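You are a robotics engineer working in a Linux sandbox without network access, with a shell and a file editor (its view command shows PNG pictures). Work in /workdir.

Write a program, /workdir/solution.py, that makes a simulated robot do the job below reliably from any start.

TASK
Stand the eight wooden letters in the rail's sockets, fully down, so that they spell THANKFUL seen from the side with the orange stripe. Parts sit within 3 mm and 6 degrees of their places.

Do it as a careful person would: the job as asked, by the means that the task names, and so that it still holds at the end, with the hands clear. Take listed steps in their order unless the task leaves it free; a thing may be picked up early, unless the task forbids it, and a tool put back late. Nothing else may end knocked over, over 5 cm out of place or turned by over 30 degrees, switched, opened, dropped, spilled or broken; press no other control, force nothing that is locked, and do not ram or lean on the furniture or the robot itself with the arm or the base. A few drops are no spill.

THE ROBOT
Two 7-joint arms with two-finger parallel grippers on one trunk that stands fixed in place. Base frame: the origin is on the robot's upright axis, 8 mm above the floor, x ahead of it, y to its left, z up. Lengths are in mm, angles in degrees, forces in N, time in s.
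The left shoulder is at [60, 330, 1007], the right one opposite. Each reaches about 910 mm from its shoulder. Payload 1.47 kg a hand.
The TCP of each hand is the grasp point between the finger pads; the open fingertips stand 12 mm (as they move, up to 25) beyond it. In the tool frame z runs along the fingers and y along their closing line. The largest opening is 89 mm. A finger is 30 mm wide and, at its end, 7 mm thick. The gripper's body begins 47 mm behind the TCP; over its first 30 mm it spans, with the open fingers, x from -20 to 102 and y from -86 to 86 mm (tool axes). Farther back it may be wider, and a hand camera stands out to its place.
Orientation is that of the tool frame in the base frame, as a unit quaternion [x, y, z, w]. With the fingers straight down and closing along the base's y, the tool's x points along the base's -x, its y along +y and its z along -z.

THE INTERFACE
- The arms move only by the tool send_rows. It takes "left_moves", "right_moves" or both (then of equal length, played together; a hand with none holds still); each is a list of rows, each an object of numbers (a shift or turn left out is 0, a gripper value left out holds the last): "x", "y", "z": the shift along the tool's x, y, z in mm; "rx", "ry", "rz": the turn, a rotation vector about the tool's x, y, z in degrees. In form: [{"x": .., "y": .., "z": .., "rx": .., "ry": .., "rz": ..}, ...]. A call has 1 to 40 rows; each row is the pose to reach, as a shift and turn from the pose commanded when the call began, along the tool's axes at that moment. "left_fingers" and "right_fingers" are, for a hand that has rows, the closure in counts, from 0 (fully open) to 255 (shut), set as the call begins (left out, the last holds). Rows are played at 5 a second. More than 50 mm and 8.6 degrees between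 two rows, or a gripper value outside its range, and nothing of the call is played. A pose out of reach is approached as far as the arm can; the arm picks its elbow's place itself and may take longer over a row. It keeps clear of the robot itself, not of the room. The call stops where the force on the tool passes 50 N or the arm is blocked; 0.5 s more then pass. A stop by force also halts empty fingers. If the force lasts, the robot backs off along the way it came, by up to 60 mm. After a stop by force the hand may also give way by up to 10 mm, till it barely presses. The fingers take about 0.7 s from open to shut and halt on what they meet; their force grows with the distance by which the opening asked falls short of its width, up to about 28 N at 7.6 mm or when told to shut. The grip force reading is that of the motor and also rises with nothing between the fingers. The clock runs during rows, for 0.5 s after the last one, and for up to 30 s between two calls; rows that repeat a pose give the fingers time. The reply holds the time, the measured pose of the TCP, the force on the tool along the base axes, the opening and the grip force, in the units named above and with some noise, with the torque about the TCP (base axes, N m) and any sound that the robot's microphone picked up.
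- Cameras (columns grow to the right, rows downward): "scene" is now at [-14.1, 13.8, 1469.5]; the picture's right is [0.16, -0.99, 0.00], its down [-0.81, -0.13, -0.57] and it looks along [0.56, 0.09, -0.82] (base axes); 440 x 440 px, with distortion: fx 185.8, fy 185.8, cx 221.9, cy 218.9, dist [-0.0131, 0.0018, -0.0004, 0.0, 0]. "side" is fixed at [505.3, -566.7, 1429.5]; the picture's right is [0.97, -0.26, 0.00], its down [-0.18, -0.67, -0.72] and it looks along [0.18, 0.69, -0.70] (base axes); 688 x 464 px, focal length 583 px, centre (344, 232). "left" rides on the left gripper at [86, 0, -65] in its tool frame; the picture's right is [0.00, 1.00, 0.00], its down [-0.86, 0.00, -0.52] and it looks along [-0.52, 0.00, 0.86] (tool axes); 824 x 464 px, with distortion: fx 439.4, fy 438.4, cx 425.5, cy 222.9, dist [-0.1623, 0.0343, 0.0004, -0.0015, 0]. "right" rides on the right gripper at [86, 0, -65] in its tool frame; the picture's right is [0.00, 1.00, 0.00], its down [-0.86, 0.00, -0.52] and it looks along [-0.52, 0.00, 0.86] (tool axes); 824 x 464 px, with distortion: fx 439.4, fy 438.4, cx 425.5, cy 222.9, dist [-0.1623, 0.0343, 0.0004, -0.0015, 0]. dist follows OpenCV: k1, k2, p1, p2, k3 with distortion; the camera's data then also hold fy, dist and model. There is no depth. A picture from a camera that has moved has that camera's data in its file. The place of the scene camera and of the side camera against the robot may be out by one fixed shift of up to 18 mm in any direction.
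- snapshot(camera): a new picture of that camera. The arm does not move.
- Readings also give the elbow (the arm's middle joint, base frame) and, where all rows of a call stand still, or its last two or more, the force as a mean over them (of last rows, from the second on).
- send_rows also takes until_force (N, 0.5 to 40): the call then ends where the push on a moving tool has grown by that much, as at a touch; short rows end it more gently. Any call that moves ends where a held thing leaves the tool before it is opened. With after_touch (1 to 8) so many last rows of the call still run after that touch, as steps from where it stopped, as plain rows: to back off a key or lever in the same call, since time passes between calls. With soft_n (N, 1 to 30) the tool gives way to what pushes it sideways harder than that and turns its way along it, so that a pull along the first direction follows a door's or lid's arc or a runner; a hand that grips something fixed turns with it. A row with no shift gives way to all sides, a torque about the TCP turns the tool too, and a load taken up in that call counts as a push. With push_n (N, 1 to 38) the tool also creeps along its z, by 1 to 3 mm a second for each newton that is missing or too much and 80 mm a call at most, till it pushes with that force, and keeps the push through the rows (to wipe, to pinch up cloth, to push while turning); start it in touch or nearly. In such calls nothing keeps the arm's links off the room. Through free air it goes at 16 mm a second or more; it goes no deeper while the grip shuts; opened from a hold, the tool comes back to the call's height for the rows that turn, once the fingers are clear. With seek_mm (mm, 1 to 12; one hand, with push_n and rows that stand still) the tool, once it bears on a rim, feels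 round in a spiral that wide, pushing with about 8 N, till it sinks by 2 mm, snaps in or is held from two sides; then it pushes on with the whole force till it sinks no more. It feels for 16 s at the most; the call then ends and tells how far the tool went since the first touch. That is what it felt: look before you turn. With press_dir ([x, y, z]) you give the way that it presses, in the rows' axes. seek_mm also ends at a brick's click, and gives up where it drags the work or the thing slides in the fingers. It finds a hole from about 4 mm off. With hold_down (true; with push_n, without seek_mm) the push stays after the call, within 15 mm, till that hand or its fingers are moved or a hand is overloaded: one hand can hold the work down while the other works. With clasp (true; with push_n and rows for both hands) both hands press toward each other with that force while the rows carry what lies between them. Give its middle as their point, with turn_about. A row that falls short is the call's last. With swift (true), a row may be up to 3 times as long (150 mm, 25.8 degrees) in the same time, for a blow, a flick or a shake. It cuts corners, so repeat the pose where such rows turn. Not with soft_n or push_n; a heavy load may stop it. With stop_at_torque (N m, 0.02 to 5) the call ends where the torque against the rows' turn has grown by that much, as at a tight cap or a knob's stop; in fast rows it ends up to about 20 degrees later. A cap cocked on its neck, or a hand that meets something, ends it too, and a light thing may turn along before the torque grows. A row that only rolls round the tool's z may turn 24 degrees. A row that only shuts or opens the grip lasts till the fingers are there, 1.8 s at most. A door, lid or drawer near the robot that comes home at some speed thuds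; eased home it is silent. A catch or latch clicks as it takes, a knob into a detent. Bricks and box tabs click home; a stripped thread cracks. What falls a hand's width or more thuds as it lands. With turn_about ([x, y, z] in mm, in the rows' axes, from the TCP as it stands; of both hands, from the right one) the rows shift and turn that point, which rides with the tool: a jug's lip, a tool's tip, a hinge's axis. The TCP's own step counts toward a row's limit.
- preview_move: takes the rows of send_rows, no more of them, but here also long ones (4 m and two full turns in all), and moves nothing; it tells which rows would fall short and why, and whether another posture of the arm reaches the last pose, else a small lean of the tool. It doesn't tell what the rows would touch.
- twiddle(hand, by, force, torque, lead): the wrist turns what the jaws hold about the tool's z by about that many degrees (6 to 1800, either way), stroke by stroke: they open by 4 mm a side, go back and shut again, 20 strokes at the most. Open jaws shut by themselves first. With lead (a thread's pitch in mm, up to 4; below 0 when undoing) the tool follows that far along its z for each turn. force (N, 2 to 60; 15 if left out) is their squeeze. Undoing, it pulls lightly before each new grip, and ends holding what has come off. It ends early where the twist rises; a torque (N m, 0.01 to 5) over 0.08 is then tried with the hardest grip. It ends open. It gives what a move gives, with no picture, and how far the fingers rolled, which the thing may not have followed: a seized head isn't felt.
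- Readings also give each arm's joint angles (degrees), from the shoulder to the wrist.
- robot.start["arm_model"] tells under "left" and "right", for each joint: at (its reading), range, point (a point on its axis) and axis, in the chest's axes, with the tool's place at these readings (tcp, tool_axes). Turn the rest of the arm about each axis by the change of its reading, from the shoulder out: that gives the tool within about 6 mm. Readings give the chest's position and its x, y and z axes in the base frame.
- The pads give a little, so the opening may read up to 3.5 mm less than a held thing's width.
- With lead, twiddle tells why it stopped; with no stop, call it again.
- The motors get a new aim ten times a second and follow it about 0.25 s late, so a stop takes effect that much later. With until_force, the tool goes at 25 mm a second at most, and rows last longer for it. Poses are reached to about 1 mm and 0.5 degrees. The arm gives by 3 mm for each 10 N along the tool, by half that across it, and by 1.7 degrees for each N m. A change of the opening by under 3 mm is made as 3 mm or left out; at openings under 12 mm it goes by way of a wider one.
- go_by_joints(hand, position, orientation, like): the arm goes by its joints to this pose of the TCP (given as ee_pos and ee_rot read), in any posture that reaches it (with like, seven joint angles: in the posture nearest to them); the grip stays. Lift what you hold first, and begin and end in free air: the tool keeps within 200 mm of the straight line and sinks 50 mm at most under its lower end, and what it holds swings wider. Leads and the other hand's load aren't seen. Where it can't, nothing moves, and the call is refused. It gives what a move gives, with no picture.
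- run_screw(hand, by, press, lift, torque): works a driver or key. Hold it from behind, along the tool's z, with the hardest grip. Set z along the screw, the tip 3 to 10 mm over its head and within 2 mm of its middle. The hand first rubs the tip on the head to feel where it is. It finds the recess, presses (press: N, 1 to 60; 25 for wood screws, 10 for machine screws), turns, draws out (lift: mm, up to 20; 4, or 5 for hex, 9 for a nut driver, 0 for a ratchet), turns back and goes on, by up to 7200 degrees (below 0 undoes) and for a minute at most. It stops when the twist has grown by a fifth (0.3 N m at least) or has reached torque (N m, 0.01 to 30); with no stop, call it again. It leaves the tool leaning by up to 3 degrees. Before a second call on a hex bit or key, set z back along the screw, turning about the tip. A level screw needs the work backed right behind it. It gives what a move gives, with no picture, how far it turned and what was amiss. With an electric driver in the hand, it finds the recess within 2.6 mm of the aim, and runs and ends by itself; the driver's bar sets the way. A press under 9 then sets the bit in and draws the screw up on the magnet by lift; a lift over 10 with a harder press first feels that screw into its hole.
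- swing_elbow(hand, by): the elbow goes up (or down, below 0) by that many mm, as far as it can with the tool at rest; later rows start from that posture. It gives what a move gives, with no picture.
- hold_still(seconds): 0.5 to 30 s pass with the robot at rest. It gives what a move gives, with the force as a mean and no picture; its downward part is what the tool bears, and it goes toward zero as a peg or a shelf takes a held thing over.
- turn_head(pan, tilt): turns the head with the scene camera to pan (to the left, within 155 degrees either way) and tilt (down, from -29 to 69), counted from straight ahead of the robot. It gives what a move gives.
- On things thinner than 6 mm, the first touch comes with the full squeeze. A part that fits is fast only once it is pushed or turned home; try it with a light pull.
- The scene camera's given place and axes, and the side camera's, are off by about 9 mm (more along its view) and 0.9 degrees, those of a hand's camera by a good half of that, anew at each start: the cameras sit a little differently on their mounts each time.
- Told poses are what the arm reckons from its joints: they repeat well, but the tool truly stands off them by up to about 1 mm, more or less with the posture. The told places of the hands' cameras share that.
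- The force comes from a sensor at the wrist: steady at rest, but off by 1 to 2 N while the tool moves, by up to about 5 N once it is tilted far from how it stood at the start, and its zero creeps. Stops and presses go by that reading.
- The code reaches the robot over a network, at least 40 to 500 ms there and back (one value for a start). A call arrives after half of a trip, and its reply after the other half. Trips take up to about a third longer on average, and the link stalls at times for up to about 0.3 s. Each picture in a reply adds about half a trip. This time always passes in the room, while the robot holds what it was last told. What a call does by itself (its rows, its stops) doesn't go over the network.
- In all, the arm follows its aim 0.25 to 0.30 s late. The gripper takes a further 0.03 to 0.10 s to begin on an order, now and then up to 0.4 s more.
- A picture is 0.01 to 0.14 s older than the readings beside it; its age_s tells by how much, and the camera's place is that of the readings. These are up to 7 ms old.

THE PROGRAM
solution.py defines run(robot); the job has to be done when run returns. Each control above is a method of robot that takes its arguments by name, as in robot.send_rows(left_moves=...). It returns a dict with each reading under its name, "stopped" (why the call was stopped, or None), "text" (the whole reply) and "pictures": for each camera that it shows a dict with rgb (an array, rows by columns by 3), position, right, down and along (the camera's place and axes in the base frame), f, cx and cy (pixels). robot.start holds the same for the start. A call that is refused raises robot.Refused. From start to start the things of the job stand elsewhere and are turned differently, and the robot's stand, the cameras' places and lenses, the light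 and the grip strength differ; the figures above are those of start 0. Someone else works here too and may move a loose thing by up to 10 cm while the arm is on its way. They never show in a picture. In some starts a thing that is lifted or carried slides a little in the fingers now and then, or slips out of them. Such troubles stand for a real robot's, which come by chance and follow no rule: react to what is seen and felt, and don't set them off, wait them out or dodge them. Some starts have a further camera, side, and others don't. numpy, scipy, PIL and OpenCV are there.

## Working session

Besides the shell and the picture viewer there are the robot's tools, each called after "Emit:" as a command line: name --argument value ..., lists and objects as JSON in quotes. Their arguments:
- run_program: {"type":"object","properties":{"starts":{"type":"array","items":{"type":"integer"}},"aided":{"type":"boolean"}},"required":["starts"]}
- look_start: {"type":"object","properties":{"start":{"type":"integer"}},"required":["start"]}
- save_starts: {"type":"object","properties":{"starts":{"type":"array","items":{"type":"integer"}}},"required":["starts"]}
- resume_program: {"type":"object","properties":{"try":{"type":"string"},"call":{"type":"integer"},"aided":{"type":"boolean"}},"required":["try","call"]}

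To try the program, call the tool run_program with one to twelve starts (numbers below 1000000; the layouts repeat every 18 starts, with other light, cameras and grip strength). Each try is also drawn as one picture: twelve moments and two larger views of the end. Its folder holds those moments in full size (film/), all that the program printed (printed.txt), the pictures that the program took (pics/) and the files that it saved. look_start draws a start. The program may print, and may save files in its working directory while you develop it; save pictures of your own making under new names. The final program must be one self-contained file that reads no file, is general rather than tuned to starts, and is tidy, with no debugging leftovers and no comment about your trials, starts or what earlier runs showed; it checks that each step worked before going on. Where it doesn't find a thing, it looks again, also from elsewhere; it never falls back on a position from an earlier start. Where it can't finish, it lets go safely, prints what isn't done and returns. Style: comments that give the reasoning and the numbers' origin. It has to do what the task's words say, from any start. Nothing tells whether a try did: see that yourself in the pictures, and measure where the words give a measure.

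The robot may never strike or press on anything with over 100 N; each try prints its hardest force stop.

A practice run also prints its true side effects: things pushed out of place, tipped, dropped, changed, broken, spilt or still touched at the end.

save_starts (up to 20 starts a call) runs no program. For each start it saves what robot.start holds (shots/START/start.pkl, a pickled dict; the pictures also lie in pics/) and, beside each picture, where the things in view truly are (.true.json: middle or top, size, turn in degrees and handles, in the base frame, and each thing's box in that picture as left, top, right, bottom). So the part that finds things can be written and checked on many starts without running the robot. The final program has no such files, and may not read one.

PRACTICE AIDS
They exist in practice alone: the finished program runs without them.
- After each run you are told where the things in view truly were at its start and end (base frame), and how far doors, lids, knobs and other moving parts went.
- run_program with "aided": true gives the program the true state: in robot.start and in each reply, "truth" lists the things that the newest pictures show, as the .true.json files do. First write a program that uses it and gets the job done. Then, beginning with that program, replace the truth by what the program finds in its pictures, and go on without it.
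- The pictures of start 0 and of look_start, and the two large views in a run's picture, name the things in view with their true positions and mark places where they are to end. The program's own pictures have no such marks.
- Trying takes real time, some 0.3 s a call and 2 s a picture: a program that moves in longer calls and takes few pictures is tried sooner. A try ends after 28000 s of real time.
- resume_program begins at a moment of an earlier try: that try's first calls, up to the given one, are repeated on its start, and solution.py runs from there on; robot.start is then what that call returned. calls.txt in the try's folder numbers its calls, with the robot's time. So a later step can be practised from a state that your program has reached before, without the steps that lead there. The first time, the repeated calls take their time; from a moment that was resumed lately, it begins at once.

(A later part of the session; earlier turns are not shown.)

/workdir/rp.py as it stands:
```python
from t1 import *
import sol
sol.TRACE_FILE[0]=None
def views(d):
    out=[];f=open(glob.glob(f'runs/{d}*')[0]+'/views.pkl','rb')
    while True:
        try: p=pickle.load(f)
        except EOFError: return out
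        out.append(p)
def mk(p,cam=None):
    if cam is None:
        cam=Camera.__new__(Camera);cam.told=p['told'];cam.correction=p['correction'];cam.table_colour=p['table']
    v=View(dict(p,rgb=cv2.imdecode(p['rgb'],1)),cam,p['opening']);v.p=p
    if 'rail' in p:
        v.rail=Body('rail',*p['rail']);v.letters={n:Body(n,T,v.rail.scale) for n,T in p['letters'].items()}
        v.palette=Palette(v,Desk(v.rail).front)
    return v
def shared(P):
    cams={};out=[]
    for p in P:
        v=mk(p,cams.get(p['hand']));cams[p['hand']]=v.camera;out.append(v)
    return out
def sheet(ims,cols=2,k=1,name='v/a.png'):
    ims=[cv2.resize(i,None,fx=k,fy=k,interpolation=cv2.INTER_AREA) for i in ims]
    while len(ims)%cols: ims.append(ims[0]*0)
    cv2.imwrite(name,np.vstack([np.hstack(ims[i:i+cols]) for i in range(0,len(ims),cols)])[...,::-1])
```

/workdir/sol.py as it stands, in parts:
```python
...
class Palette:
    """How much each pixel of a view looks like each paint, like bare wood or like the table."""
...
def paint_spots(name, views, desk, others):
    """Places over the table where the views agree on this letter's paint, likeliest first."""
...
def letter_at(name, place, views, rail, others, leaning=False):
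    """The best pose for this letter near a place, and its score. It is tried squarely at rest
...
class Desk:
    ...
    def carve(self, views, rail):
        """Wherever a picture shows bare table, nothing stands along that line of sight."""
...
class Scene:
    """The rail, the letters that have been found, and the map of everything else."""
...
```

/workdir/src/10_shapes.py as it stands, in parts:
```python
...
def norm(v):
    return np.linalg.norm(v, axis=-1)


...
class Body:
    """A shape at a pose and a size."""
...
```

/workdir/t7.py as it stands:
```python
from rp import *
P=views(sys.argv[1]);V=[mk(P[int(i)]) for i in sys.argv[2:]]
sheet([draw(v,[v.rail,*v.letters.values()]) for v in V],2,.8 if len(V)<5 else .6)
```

```bash
cd /workdir; cat > dg.py <<'E'
# digest of run logs; -v prints every step, else only steps with something odd
import sys,re,glob,numpy as np
v='-v' in sys.argv
num=lambda s:[float(x) for x in re.findall(r'-?\d+\.?\d*',s)]
for d in sorted(sum((glob.glob(f'runs/{a}*') for a in sys.argv[1:] if a!='-v'),[])):
    steps=[['',False]];sv=False;pic=0;low=[]
    for l in open(d+'/log.txt'):
        l=l.rstrip();s=steps[-1];n=num(l)
        if l.startswith('  picture'): pic=int(n[0])
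        elif l.startswith('STEP'): steps.append([f'#{pic+1} '+' '.join(l.split()[1:4])+('*' if 'True' in l else ''),False]);sv=False
        elif l.startswith('rail'): steps.append([f'#{pic} '+re.sub(r' +',' ',l),False]);sv=True
        elif l.startswith('MISHAP') or l.startswith('  met'): s[0]+=' !'+l[:70];s[1]=True
        elif l.startswith('preview'): s[0]+=' pv'
        elif l.startswith('  admit'):
            s[0]+=f' {l.split()[1]}{n[0]*100:.0f}';s[1]|=n[0]<.62
        elif l.startswith('  refit') and not sv:
            sc=max(n[:-7]);s[0]+=f' ~{sc:.2f}/{np.linalg.norm(n[-4:-1]):.1f}';s[1]|=sc<.55 or np.linalg.norm(n[-4:-1])>2.5
        elif l.startswith('  in hand'):
            s[0]+=f' h{n[0]:.2f},{n[1]:.2f}({n[2]:.1f},{n[3]:.1f},{n[4]:.1f};{n[6]:.0f})';s[1]|=n[0]<.5 or np.linalg.norm(n[2:5])>2.5 or abs(n[6])>2
        elif l.startswith('  rail'): s[0]+=f' r{n[0]:.2f}/{np.linalg.norm(n[1:4]):.1f}';s[1]|=n[0]<.62 or np.linalg.norm(n[1:4])>2.5
        elif l.startswith('  peck'): s[0]+=f' p{n[4]:.1f}';s[1]|=n[0]!=0 or n[4]<-2 or n[4]>8.5
        elif l.startswith('  set down'): s[0]+=f' d{n[2]:.1f}';s[1]|=abs(n[2])>2
        elif l.startswith('  pressed'): s[0]+=f' P{n[0]:.1f}';s[1]|=abs(n[0])>2
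        elif l.startswith('  note'): s[0]+=' '+l[7:];s[1]=True
    print('==',d[5:],sum('*' in s[0] or ' d' in s[0] for s in steps),'steps',pic,'pictures')
    for s,odd in steps[1:]:
        if v or odd: print(' ',s)
E
python3 dg.py -v 010
```

```text
== 010_start18 14 steps 61 pictures
  #9 rail 8 8 [782.72 63.45 726.67] -76.42 380.99 0.93 H90 K86 U83 A81 N81 L80 F74 T73
  #10 F r W31f* ~0.76/0.8 h0.65,0.51(-1.0,0.2,0.9;-0) r0.89/0.4 p-0.3 r0.89/0.4 ~0.85/1.0
  #13 N l W25f* ~0.88/0.8 h0.80,0.80(-0.5,0.7,0.1;0) r0.90/0.6 p-1.8 r0.88/0.2 ~0.83/0.4
  #16 A l T25a* ~0.83/0.5 h0.82,0.54(-0.2,0.3,-0.3;0) r0.89/0.4 p11.6 p12.3 p13.1 p13.1 p13.1 p12.8 p13.3 h0.81,0.70(-0.3,0.0,0.2;0) r0.88/0.4 p-0.4 r0.86/0.2 ~0.60/0.5
  #20 K l W31a* ~0.85/0.5 h0.77,0.77(-0.7,0.4,0.9;-0) r0.89/0.7 p5.8 P1.0 r0.88/0.5 ~0.74/0.9
  #23 T r T10a ~0.84/0.9 h0.67,0.68(-0.1,0.4,-0.5;0) d0.1 ~0.83/1.1
  #26 T l T18a* ~0.85/0.5 h0.78,0.78(0.1,0.4,-0.1;-0) r0.88/0.7 p-0.5 r0.84/0.3 ~0.82/0.7
  #29 H l W90t ~0.86/0.9 h0.83,0.84(-0.7,0.6,-0.2;-0) d0.3 ~0.88/1.2
  #32 H l W54t ~0.89/0.2 h0.60,0.81(-1.6,0.5,-0.2;-0) d0.0 ~0.73/1.4
  #35 H l T18a* ~0.84/0.8 h0.69,0.69(-1.0,0.5,0.1;-0) r0.87/0.4 p11.0 p12.7 p11.1 p11.6 p12.7 p12.3 p12.5 h0.69,0.69(-0.1,0.0,0.1;-0) r0.84/0.5 p-0.7 r0.74/0.2 ~0.76/0.5
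  #39 L l W120t ~0.74/0.5 h0.70,0.70(0.8,0.4,0.7;-0) d0.4 ~0.81/1.0
  #42 L r W54t ~0.83/1.2 h0.65,0.65(-0.8,0.0,-0.7;0) d-0.5 ~0.78/0.5
  #45 L r W31f* ~0.71/0.7 h0.61,0.61(-0.6,-0.0,0.4;0) r0.87/0.8 p-1.7 r0.85/0.6 ~0.71/0.4
  #48 U l W10t ~0.86/0.7 h0.71,0.72(-0.2,0.6,0.3;1) d0.0 ~0.87/0.7
  #51 U r W31a* ~0.68/0.9 h0.73,0.53(-0.9,0.3,1.4;0) r0.82/0.3 p6.8 P0.7 r0.76/0.4 ~0.75/0.4
  #61 rail again 0.88 0.88 [783.63 63.14 727.36] -76.10 H84 N82 T77 F75 U75 A75 K73 L71
== 010_start5 13 steps 77 pictures
  #9 rail 8 8 [ 737.03 -136.32 731.63] 83.82 420.42 0.89 H91 F87 T83 L83 N79 A79 U78
  #10 T r T0a* ~0.89/1.1 h0.82,0.82(-0.4,0.2,0.6;0) r0.86/0.7 p-0.5 r0.87/0.1 ~0.86/1.0
  #13 A r T10a* ~0.82/0.7 h0.78,0.78(-0.2,0.5,0.5;0) r0.89/0.4 p-0.9 r0.91/0.1 ~0.78/0.5
  #16 F r T18a* ~0.85/0.5 h0.75,0.75(-0.2,0.4,0.7;-0) r0.89/0.2 p-0.5 r0.91/0.3 ~0.84/0.6
  #19 N l T10a ~0.84/2.8 h0.42,0.72(-7.4,0.0,13.1;0) d-2.7 ~0.83/2.4
  #22 N r T18a* ~0.88/1.5 h0.78,0.78(-0.5,0.3,0.0;-0) r0.86/0.2 p12.2 P-4.1 r0.91/0.2 ~0.76/0.8
  #25 H l W105t ~0.79/0.9 h0.89,0.89(0.2,-0.1,1.2;0) d-0.4 ~0.81/1.3
  #28 H r W45t ~0.82/0.8 h0.70,0.70(-0.6,0.4,0.6;0) d-0.4 ~0.85/0.7
  #31 H r T10a* ~0.90/0.9 h0.76,0.78(-0.5,0.3,2.3;-1) r0.83/0.3 p-0.7 r0.91/0.1 ~0.89/0.5
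  #34 L r W105t ~0.63/0.7 h0.79,0.79(-0.7,0.3,0.8;-1) d-0.6 ~0.76/0.4
  #37 L l W36t ~0.74/1.3 h0.47,0.49(0.0,-0.2,-0.3;-0) d-0.4 ~0.88/1.1
  #40 L l W18f* ~0.87/1.1 h0.66,0.66(-0.8,0.1,0.2;1) r0.90/0.6 p12.6 p13.1 p-1.3 r0.87/0.5 ~0.69/0.6
  #43 U l W25a* ~0.82/0.5 !MISHAP the left arm was stopped on its way
  #51 rail again 0.81 0.81 [ 736.54 -136.04 731.55] 83.82 H83 N77 A77 F73 T73 L69
  #58 rail again 0.89 0.89 [ 736.61 -135.98 731.56] 83.80 H84 T79 F79 N78 A78 L75
  #66 rail again 0.78 0.78 [ 736.32 -135.85 731.52] 83.94 H86 A80 N77 T77 L69 F66
  #74 rail again 0.89 0.89 [ 736.53 -135.81 731.61] 83.82 H85 N80 T78 A78 L77 F75 K85
  #75 K l W31a* ~0.74/0.9 h0.82,0.82(-0.7,0.2,1.2;-0) r0.94/0.1 p7.0 P2.0 r0.93/0.2 ~0.83/0.7
```

```bash
cd /workdir && awk '/^STEP U/,/picture 44/' runs/010_start5/log.txt | cut -c1-260 | head -16; awk '/^STEP A/,/^STEP K/' runs/010_start18/log.txt | grep 'peck\|rail\|hand'; awk '/^STEP H l T18/,/^STEP L/' runs/010_start18/log.txt | grep 'peck\|rail\|hand'; python3 t7.py 010_start5 2 3 43 20
```

```text
STEP U l W25a 712,172/t25 r-26>744,-12/t25 r24 True
    l 530.70 [711.9 172.3 842.7] 88.90 [-0.3, -0.3, 0.0] [ 23  34 -12  98  35  27 -49] 
  picture 43
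  refit U [0.82 0.82] [716.25 168.45 764.05] [-0.29 -0.37  0.05] 0.86
    l 532.70 [711.  171.3 843. ] 54.00 [-0.4, -0.1, 0.0] [ 23  34 -12  99  35  27 -48] 
    l 535.10 [711.3 172.4 814.7] 54.00 [-0.4, -0.3, 0.0] [ 22  37 -10  99  37  24 -50] 
    l 536.90 [711.4 172.7 814.9] 39.90 [-0.4, -0.1, 0.0] [ 21  37 -10  99  37  24 -51] 
    l 539.60 [709.6 111.3 855.6] 0.00 [-0.2, 0.0, 0.0] [ 33  35 -17  96  27  26 -25] stopped in row 10 (left hand): the held thing left the tool; the commanded pose is now the measured one
MISHAP the left arm was stopped on its way
    l 540.90 [709.6 111.4 855.5] 0.00 [-0.4, -0.1, 0.0] [ 33  35 -17  96  27  27 -25] 
    l 542.60 [709.6 111.4 855.5] 54.00 [-0.5, -0.1, 0.1] [ 33  35 -17  96  27  27 -25] 
    l 543.80 [709.6 111.4 855.6] 54.00 [-0.4, -0.1, 0.0] [ 33  35 -17  96  27  27 -25] 
    l 546.50 [653.9 119.  939.4] 88.90 [-0.4, 0.0, 0.0] [ 48  17 -29 116  18  16  -9] 
  picture 44
  in hand A 0.82 0.54 [-0.2   0.26 -0.27] [0.14 0.1  0.3 ]
  rail 0.89 [-0.26  0.36 -0.05] 0.10
    l 188.40 [766.5 133.4 813.8] 17.30 [0.0, 0.0, -0.4] [-17  70  55  58 -33  57 -55] stopped in row 7 (left hand): the force on the tool changed by as much as was asked; the commanded pose now lies on the row's line, as far along as the tool got
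  peck A 0 0 [ 0.13 -0.33 11.64]
    l 191.70 [767.1 133.  814.5] 17.30 [0.1, 0.2, -0.2] [-17  70  55  59 -32  57 -54] stopped in row 6 (left hand): the force on the tool changed by as much as was asked; the commanded pose now lies on the row's line, as far along as the tool got
  peck A 1.80 0 [ 0.31  1.01 12.34]
    l 198.70 [766.  135.2 815.3] 17.30 [0.2, -0.2, 0.4] [-17  70  55  59 -32  57 -55] stopped in row 6 (left hand): the force on the tool changed by as much as was asked; the commanded pose now lies on the row's line, as far along as the tool got
  peck A -1.80 0 [ 0.06 -0.28 13.14]
    l 203.20 [764.7 133.2 815.3] 17.30 [0.2, -0.2, 0.5] [-17  69  54  60 -32  56 -54] stopped in row 6 (left hand): the force on the tool changed by as much as was asked; the commanded pose now lies on the row's line, as far along as the tool got
  peck A 0 1.60 [-0.11 -0.15 13.13]
    l 210.10 [769.1 134.  815.2] 17.30 [0.3, -0.2, 0.2] [-16  70  54  58 -32  57 -55] stopped in row 6 (left hand): the force on the tool changed by as much as was asked; the commanded pose now lies on the row's line, as far along as the tool got
  peck A 0 -1.60 [ 1.18 -0.11 13.05]
    l 217.20 [767.9 130.  815. ] 17.30 [0.0, 0.1, 0.4] [-16  70  54  58 -31  57 -55] stopped in row 6 (left hand): the force on the tool changed by as much as was asked; the commanded pose now lies on the row's line, as far along as the tool got
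  peck A 3.60 0 [ 0.68 -0.24 12.84]
    l 224.30 [766.1 136.8 815.5] 17.30 [0.1, 0.1, 0.2] [-17  69  54  59 -31  57 -55] stopped in row 6 (left hand): the force on the tool changed by as much as was asked; the commanded pose now lies on the row's line, as far along as the tool got
  peck A -3.60 0 [ 0.59 -0.43 13.34]
  in hand A 0.81 0.70 [-0.26  0.03  0.2 ] [-0.19  0.07  0.18]
  rail 0.88 [ 0.12 -0.36 -0.06] 0.00
    l 238.60 [766.8 133.2 802. ] 17.30 [0.0, -0.1, 0.3] [-16  70  53  59 -31  55 -55] stopped in row 15 (left hand): the force on the tool changed by as much as was asked; the commanded pose now lies on the row's line, as far along as the tool got
  peck A 0 0 [ 0.29 -0.01 -0.4 ]
  rail 0.86 [-0.01  0.16 -0.03] 0.09
  in hand H 0.69 0.69 [-1.    0.51  0.06] [ 0.65 -0.38  0.39]
  rail 0.87 [ 0.42 -0.1  -0.04] 0.07
    l 452.90 [756.5 175.2 814.6] 17.30 [0.1, -0.1, -0.4] [-19  67  53  61 -34  61 -54] stopped in row 7 (left hand): the force on the tool changed by as much as was asked; the commanded pose now lies on the row's line, as far along as the tool got
  peck H 0 0 [-0.02  0.1  10.96]
    l 456.40 [757.1 173.3 816.3] 17.30 [0.4, -0.1, 0.4] [-18  67  53  60 -34  62 -54] stopped in row 6 (left hand): the force on the tool changed by as much as was asked; the commanded pose now lies on the row's line, as far along as the tool got
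  peck H 1.80 0 [ 0.15 -0.06 12.66]
    l 463.80 [755.8 175.7 814.7] 17.30 [0.2, 0.1, -0.5] [-19  67  52  60 -34  62 -54] stopped in row 7 (left hand): the force on the tool changed by as much as was asked; the commanded pose now lies on the row's line, as far along as the tool got
  peck H -1.80 0 [-0.29 -1.15 11.06]
    l 469.80 [755.5 175.  815.3] 17.30 [0.7, 0.0, 0.3] [-19  66  52  62 -34  61 -54] stopped in row 7 (left hand): the force on the tool changed by as much as was asked; the commanded pose now lies on the row's line, as far along as the tool got
  peck H 0 1.60 [ 0.53  0.28 11.64]
    l 475.70 [758.4 175.7 816.3] 17.30 [0.2, -0.2, 0.4] [-18  67  52  59 -33  62 -55] stopped in row 6 (left hand): the force on the tool changed by as much as was asked; the commanded pose now lies on the row's line, as far along as the tool got
  peck H 0 -1.60 [ 0.32  0.22 12.68]
    l 480.40 [757.6 171.9 815.9] 17.30 [0.3, 0.0, 0.4] [-18  67  52  60 -33  61 -54] stopped in row 6 (left hand): the force on the tool changed by as much as was asked; the commanded pose now lies on the row's line, as far along as the tool got
  peck H 3.60 0 [ 0.22  0.29 12.26]
    l 487.50 [756.3 178.1 816.1] 17.30 [0.3, 0.1, 0.3] [-19  66  52  61 -33  61 -55] stopped in row 6 (left hand): the force on the tool changed by as much as was asked; the commanded pose now lies on the row's line, as far along as the tool got
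  peck H -3.60 0 [ 0.63 -0.5  12.46]
  in hand H 0.69 0.69 [-0.07  0.04  0.07] [-0.17 -0.03 -0.05]
  rail 0.84 [-0.36  0.35 -0.04] 0.12
    l 503.00 [756.  174.9 803. ] 17.30 [0.5, -0.1, 0.4] [-18  66  49  62 -32  59 -55] stopped in row 15 (left hand): the force on the tool changed by as much as was asked; the commanded pose now lies on the row's line, as far along as the tool got
  peck H 0 0 [ 0.09 -0.46 -0.68]
  rail 0.74 [-0.17 -0.16  0.04] 0.03
```

View /workdir/v/a.png

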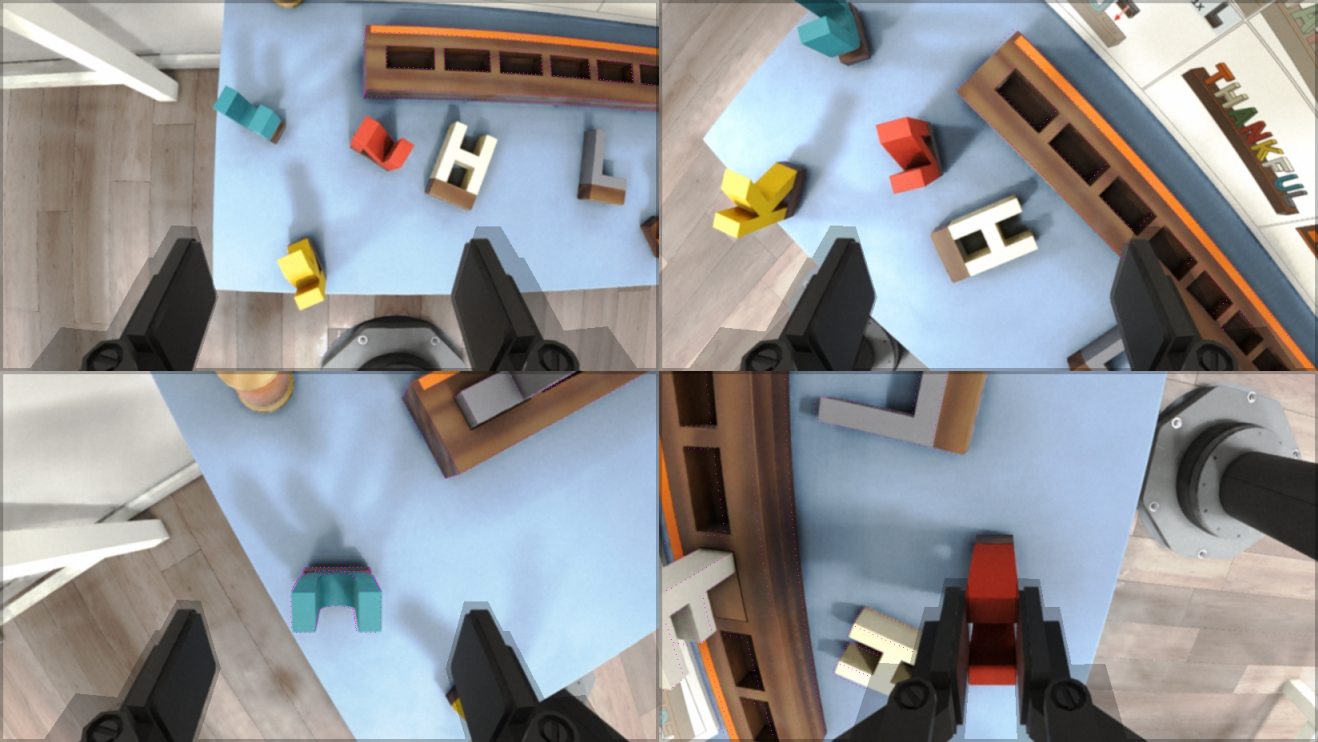

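```bash
cd /workdir && grep -n ' 53[0-9]\.[0-9] s' runs/010_start5/calls.txt; cat > t9.py <<'E'
from rp import *
P=views('010_start5');cor={p['hand']:p['correction'] for p in P[10:]}
for p in P[2:10]: p['correction']=cor[p['hand']]
V=shared(P[2:10]);rail=Body('rail',*P[10]['rail']);sc=Scene(rail);d=sc.desk
for v in V: v.palette=Palette(v,d.front)
d.carve(V,rail)
cv2.imwrite('v/a.png',np.rot90(np.uint8(np.dstack([d.bare*200,d.search_area.repeat(3,0).repeat(3,1)[:541,:321]*90,np.minimum(d.clutter*3,255)]))))
for p in itertools.islice(paint_spots('K',V,d,[rail]),3): print(p);letter_at('K',p,V,rail,[rail])
E
python3 t9.py
```

```text
286:286 530.7 s send_rows
287:287 531.0 s preview_move
288:288 531.2 s snapshot
289:289 532.7 s send_rows
290:290 535.1 s send_rows
291:291 536.9 s send_rows
292:292 537.1 s preview_move
293:293 539.6 s send_rows
[591.61 136.94 764.63]
  refit K [0.22 0.26 0.16 0.15] [581.22 139.16 749.54] [ 2.95  1.23 -2.07] 6.14
[ 572.02 -210.98  788.63]
  refit K [0.23 0.23 0.14 0.14] [ 569.14 -212.47  765.37] [-0.    0.01  0.08] 0.03
[ 767.88 -352.9   796.63]
  refit K [ 0.04  0.05 -0.02 -0.01] [ 737.03 -331.1   781.97] [-0.54  0.38  0.95] 0.95
```

View /workdir/v/a.png

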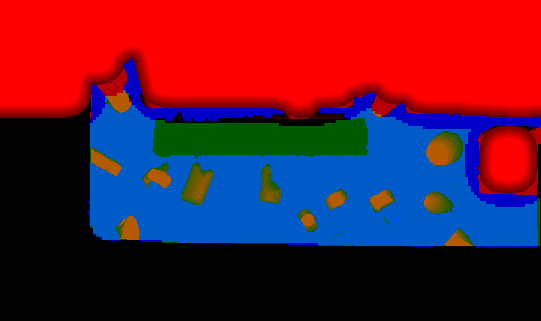

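```bash
cd /workdir && ls && wc -l src/*.py && cat build.sh && cat src/10_shapes.py
```

```text
build.sh
cols.pkl
dev
dg.py
ed.py
lg.sh
mont.py
pics
rp.py
runs
shots
sol.py
solution.py
src
start0
t1.py
t2.py
t3.py
t4.py
t5.py
t6.py
t7.py
t8.py
t9.py
tr.py
v
  295 src/10_shapes.py
  289 src/20_vision.py
  147 src/30_letters.py
   75 src/40_desk.py
  135 src/50_arm.py
  236 src/60_plan.py
  391 src/70_job.py
   23 src/90_dev.py
 1591 total
#!/bin/bash
cd /workdir; cat src/[0-9]*.py > sol.py
import collections
import contextlib
import itertools
import operator

import cv2
import numpy as np
from scipy import ndimage
from scipy.spatial.transform import Rotation

WORD = "THANKFUL"
HANDS = ("left", "right")
SIDE = {"left": 1, "right": -1}
X, Y, Z = np.eye(3)


# ---------------------------------------------------------------- geometry

def pose(R=None, p=None):
    T = np.eye(4)
    if R is not None:
        T[:3, :3] = R
    if p is not None:
        T[:3, 3] = p
    return T


def shift(p):
    return pose(p=p)


def turn(rotvec):
    """Rotation matrix of a rotation vector in degrees."""
    return cv2.Rodrigues(np.radians(np.asarray(rotvec, float)))[0]


def rotvec(R):
    return np.degrees(Rotation.from_matrix(R[:3, :3]).as_rotvec())


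def inverse(T):
    return pose(T[:3, :3].T, -T[:3, :3].T @ T[:3, 3])


def apply(T, points):
    return np.asarray(points, float) @ T[:3, :3].T + T[:3, 3]


def norm(v):
    return np.linalg.norm(v, axis=-1)


def unit(v):
    return v / np.maximum(norm(v), 1e-9)[..., None]


def heading_of(direction):
    return np.degrees(np.arctan2(direction[..., 1], direction[..., 0]))


def twisted(T, step, pivot):
    """T shifted by step[:3] and turned by step[3:] about the pivot, all in base axes."""
    R = turn(step[3:])
    return pose(R, pivot - R @ pivot + step[:3]) @ T


def apart(A, B, point=(0, 0, 0)):
    """Distance (at a point of theirs) and angle between two poses."""
    return norm(apply(A, point) - apply(B, point)), norm(rotvec(inverse(A) @ B))


def lattice(low, high, step):
    """Points that fill a box, its faces included."""
    axes = [np.linspace(a, b, int(np.ceil(abs(b - a) / step)) + 1) for a, b in zip(low, high)]
    return np.stack(np.meshgrid(*axes, indexing="ij"), -1).reshape(-1, len(axes))


# ---------------------------------------------------------------- the kit's shapes
# Proportions read off rectified close-up pictures, in mm for a rail 400 mm long. The
# kit's true size is one common factor, which is measured anew in every run.
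# A letter's frame: origin in the middle of its sole, x to the reader's right, y away from
# the reader, z up. The rail's frame is alike, so its stripe lies toward -y.

WIDTH, THICK, HEIGHT, FOOT, BEVEL = 38.0, 18.0, 64.0, 14.0, 1.0
MIDDLE = np.array([0, 0, HEIGHT / 2])
RAIL = np.array([400.0, 54.0, 28.0])
SOCKET = np.array([38.85, 18.8, 14.0])
PITCH = 47.03
SOCKET_X = (np.arange(len(WORD)) - 3.5) * PITCH
STRIPE = (-196.4, -26.15, 196.4, -19.8)


def rectangle(x0, y0, x1, y1):
    return [(x0, y0), (x1, y0), (x1, y1), (x0, y1)]


def mirrored(right_half):
    return right_half + [(-x, z) for x, z in reversed(right_half)]


def arc(radius, angles):
    return [(radius * np.cos(a), 31 + radius * np.sin(a)) for a in np.radians(angles)]


# Outlines in (x, z), with the wood to the left of the way round.
GLYPHS = {
    "T": [mirrored([(5.5, 14), (5.5, 54), (19, 54), (19, 64)])],
    "H": [mirrored([(9, 34), (9, 14), (19, 14), (19, 64), (9, 64), (9, 44)])],
    "A": [mirrored([(6, 24), (8.3, 14), (19, 14), (5.7, 64)]), [(-3.8, 33), (0, 49.7), (3.8, 33)]],
    "N": [[(-19, 14), (-9, 14), (-9, 45.4), (8.8, 14), (19, 14), (19, 64), (9, 64), (9, 32.6),
           (-8.8, 64), (-19, 64)]],
    "K": [[(-19, 14), (-9, 14), (-9, 34), (6, 14), (18.8, 14), (-0.3, 40.4), (18.7, 64),
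           (6.3, 64), (-9, 45.3), (-9, 64), (-19, 64)]],
    "F": [[(-19, 14), (-9, 14), (-9, 34), (11, 34), (11, 44), (-9, 44), (-9, 54), (19, 54),
           (19, 64), (-19, 64)]],
    "U": [mirrored(arc(19, [-63.5, -45, -30, -15, 0]) + [(19, 64), (9, 64)]
                   + arc(9, [0, -26, -52, -77]))],
    "L": [[(-19, 14), (19, 14), (19, 24), (-9, 24), (-9, 64), (-19, 64)]],
}
SYMMETRIC = "THAU"      # these read the same from behind


class Shape:
    """Points along a solid's edges, each with its tangent and its two faces' normals."""

    def set_edges(self, edges, spacing):
        rows = []
        for a, b, first, second in edges:
            a, b = np.array(a, float), np.array(b, float)
            count = max(1, round(norm(b - a) / spacing))
            margin = min(1.0 / norm(b - a), 0.3)        # corners are rounded by blur
            for t in margin + (1 - 2 * margin) * (np.arange(count) + 0.5) / count:
                rows.append([a + t * (b - a), unit(b - a), first, second])
        rows = np.array(rows, float)
        self.points, self.tangents, self.normals = rows[:, 0], rows[:, 1], rows[:, 2:]

    def hides(self, points, eye):
        """Which of the points this solid hides from the eye (both in its own frame)."""
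        ray = eye - points
        ray = np.where(np.abs(ray) < 1e-6, 1e-6, ray)
        a, b = (self.low - points) / ray, (self.high - points) / ray
        enter = np.maximum(np.minimum(a, b).max(1), 0)
        leave = np.minimum(np.maximum(a, b).min(1), 1)
        hidden = enter < leave
        t = np.linspace(enter[hidden], leave[hidden], 16, axis=1)[:, 1:-1, None]
        hidden[hidden] = self.contains(points[hidden, None] + t * ray[hidden, None]).any(1)
        return hidden


def sides(outline):
    """Each side of a plane outline: its two ends and its outward normal."""
    for a, b in zip(outline, outline[1:] + outline[:1]):
        yield a, b, unit(np.array([b[1] - a[1], a[0] - b[0]], float))


def block_edges(half_x, half_y, bottom, top):
    walls = list(sides(rectangle(-half_x, -half_y, half_x, half_y)))
    for (a, b, n), (_, _, following) in zip(walls, walls[1:] + walls[:1]):
        yield (*a, bottom), (*b, bottom), (*n, 0), -Z
        yield (*a, top), (*b, top), (*n, 0), Z
        yield (*b, bottom), (*b, top), (*n, 0), (*following, 0)


class LetterShape(Shape):
    low = np.array([-WIDTH / 2, -THICK / 2, 0])
    high = np.array([WIDTH / 2, THICK / 2, HEIGHT])

    def __init__(self, outlines):
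        edges = list(block_edges(WIDTH / 2, THICK / 2, BEVEL, FOOT))
        paint = []
        for outline in outlines:
            walls = list(sides(outline))
            for (a, b, n), (_, c, m) in zip(walls, walls[1:] + walls[:1]):
                normal = (n[0], 0, n[1])
                if a[1] == b[1] == FOOT:        # glued to the foot, whose top takes its part
                    normal = Z
                else:
                    edges += [((a[0], y, a[1]), (b[0], y, b[1]), normal, np.sign(y) * Y)
                              for y in (-THICK / 2, THICK / 2)]
                    count = max(1, round(norm(np.subtract(a, b)) / 5))
                    paint += [((x, y, z), normal) for y in (-5, 0, 5)
                              for x, z in np.linspace(a, b, 2 * count + 1)[1::2]]
                if n @ m < 0.85:                # a gentler bend shows no edge
                    following = Z if b[1] == c[1] == FOOT else (m[0], 0, m[1])
                    edges.append(((b[0], -THICK / 2, b[1]), (b[0], THICK / 2, b[1]),
                                  normal, following))
        self.set_edges(edges, 2.5)
        # The face as a bitmap of 4 cells a mm.
        self.face = np.zeros((int(4 * HEIGHT) + 1, int(4 * WIDTH) + 1), np.uint8)
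        cv2.fillPoly(self.face, [np.int32(np.round(4 * np.add(o, (WIDTH / 2, 0))))
                                 for o in outlines], 1)
        core = ndimage.distance_transform_edt(np.pad(self.face, 1))[1:-1, 1:-1] > 8
        paint += [((4 * i + 3 - WIDTH / 2, y, 4 * k + 1), np.sign(y) * Y)
                  for k, i in np.argwhere(core[4::16, 12::16]) for y in (-THICK / 2, THICK / 2)]
        self.face[:int(4 * FOOT)] = 1
        wood = [((x, y, z), (*n, 0)) for z in (4, 10)
                for a, b, n in sides(rectangle(*self.low[:2], *self.high[:2]))
                for x, y in np.linspace(a, b, 9)[1::2]]
        wood += [((x, y, 0), -Z) for x, y in lattice((-14, -4), (14, 4), 10)]
        # Spots (place, normal) on the painted and on the bare faces.
        self.paint, self.wood = np.array(paint, float), np.array(wood, float)

    def contains(self, points):
        cells = np.clip(np.round(4 * (points - self.low)), 0, 4 * (self.high - self.low)).astype(int)
        within = ((points >= self.low) & (points <= self.high)).all(-1)
        return within & (self.face[cells[..., 2], cells[..., 0]] > 0)


class RailShape(Shape):
    low, high = RAIL * (-0.5, -0.5, 0), RAIL * (0.5, 0.5, 1)

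    def __init__(self):
        edges = [e for e in block_edges(RAIL[0] / 2, RAIL[1] / 2, 0, RAIL[2])
                 # The top edge beside the stripe blurs into the stripe's own.
                 if not (e[0][1] == e[1][1] < 0 and e[0][2] == RAIL[2])]
        for x in SOCKET_X:
            mouth = rectangle(x - SOCKET[0] / 2, -SOCKET[1] / 2, x + SOCKET[0] / 2, SOCKET[1] / 2)
            edges += [((*a, RAIL[2]), (*b, RAIL[2]), Z, Z) for a, b, _ in sides(mouth)]
        edges += [((*a, RAIL[2]), (*b, RAIL[2]), Z, Z) for a, b, _ in sides(rectangle(*STRIPE))]
        self.set_edges(edges, 4.0)

    def contains(self, points):
        x, y, z = np.moveaxis(points, -1, 0)
        hollow = ((np.abs(x[..., None] - SOCKET_X).min(-1) < SOCKET[0] / 2)
                  & (np.abs(y) < SOCKET[1] / 2) & (z > RAIL[2] - SOCKET[2]))
        return ((points >= self.low) & (points <= self.high)).all(-1) & ~hollow


SHAPES = {name: LetterShape(outlines) for name, outlines in GLYPHS.items()}
SHAPES["rail"] = RailShape()


class Body:
    """A shape at a pose and a size."""

    def __init__(self, name, T, scale):
        self.name, self.shape, self.T, self.scale = name, SHAPES[name], T, scale

    def at(self, T):
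        return Body(self.name, T, self.scale)

    def to_base(self, points):
        return apply(self.T, self.scale * np.asarray(points, float))

    def to_own(self, points):
        return apply(inverse(self.T), points) / self.scale

    def distance(self, points):
        """From the points to the box round the body."""
        own = self.to_own(points)
        return self.scale * norm(own - np.clip(own, self.shape.low, self.shape.high))

    @property
    def centre(self):
        return self.to_base((self.shape.low + self.shape.high) / 2)

    @property
    def corners(self):
        return self.to_base(list(itertools.product(*zip(self.shape.low, self.shape.high))))


# ---------------------------------------------------------------- the gripper's shape

FULL_OPENING = 88.8
CAMERA_PLACE = np.array([86.0, 0, -65])
CAMERA_AXIS = np.array([-0.517, 0, 0.856])


def tip_reach(opening):
    """How far the fingertips stand beyond the TCP: they swing on links 55 mm long, which
    gives the stated 12 mm when open and 25 mm at the most."""
    return np.sqrt(55.0 ** 2 - (opening / 2 - 9) ** 2) - 30


def finger_boxes(opening):
    """Pad, its backing and the knuckle of both fingers as boxes (low, high) in tool axes,
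    as one hand's camera shows the other hand."""
    tip, inner = tip_reach(opening), opening / 2
    for half_x, depth, first, last in ((16, 7, 46, 0), (9.5, 13.5, 46, 8), (16, 21, 64, 39)):
        for y0, y1 in ((inner, inner + depth), (-inner - depth, -inner)):
            yield (-half_x, y0, tip - first), (half_x, y1, tip - last)



# The rest of the hand, measured likewise: links, housing, side box, camera, its strut, flange,
# and the wrist, which may bulge to any side.
HAND_POINTS = np.concatenate([lattice(low, high, step) for low, high, step in (
    ((-9, -62, -45), (9, 62, -34), 9), ((-9, -80, -78), (9, 80, -45), 9),
    ((-27, -56, -90), (36, 56, -43), 9), ((-60, -40, -120), (-30, 40, -78), 14),
    ((72, -16, -102), (114, 16, -62), 11), ((38, -8, -128), (72, 8, -95), 17),
    ((-40, -56, -230), (40, 56, -90), 20), ((-100, -100, -260), (100, 100, -230), 30))])


def hand_points(opening):
    return np.concatenate([HAND_POINTS] + [lattice(*box, 7) for box in finger_boxes(opening)])
```

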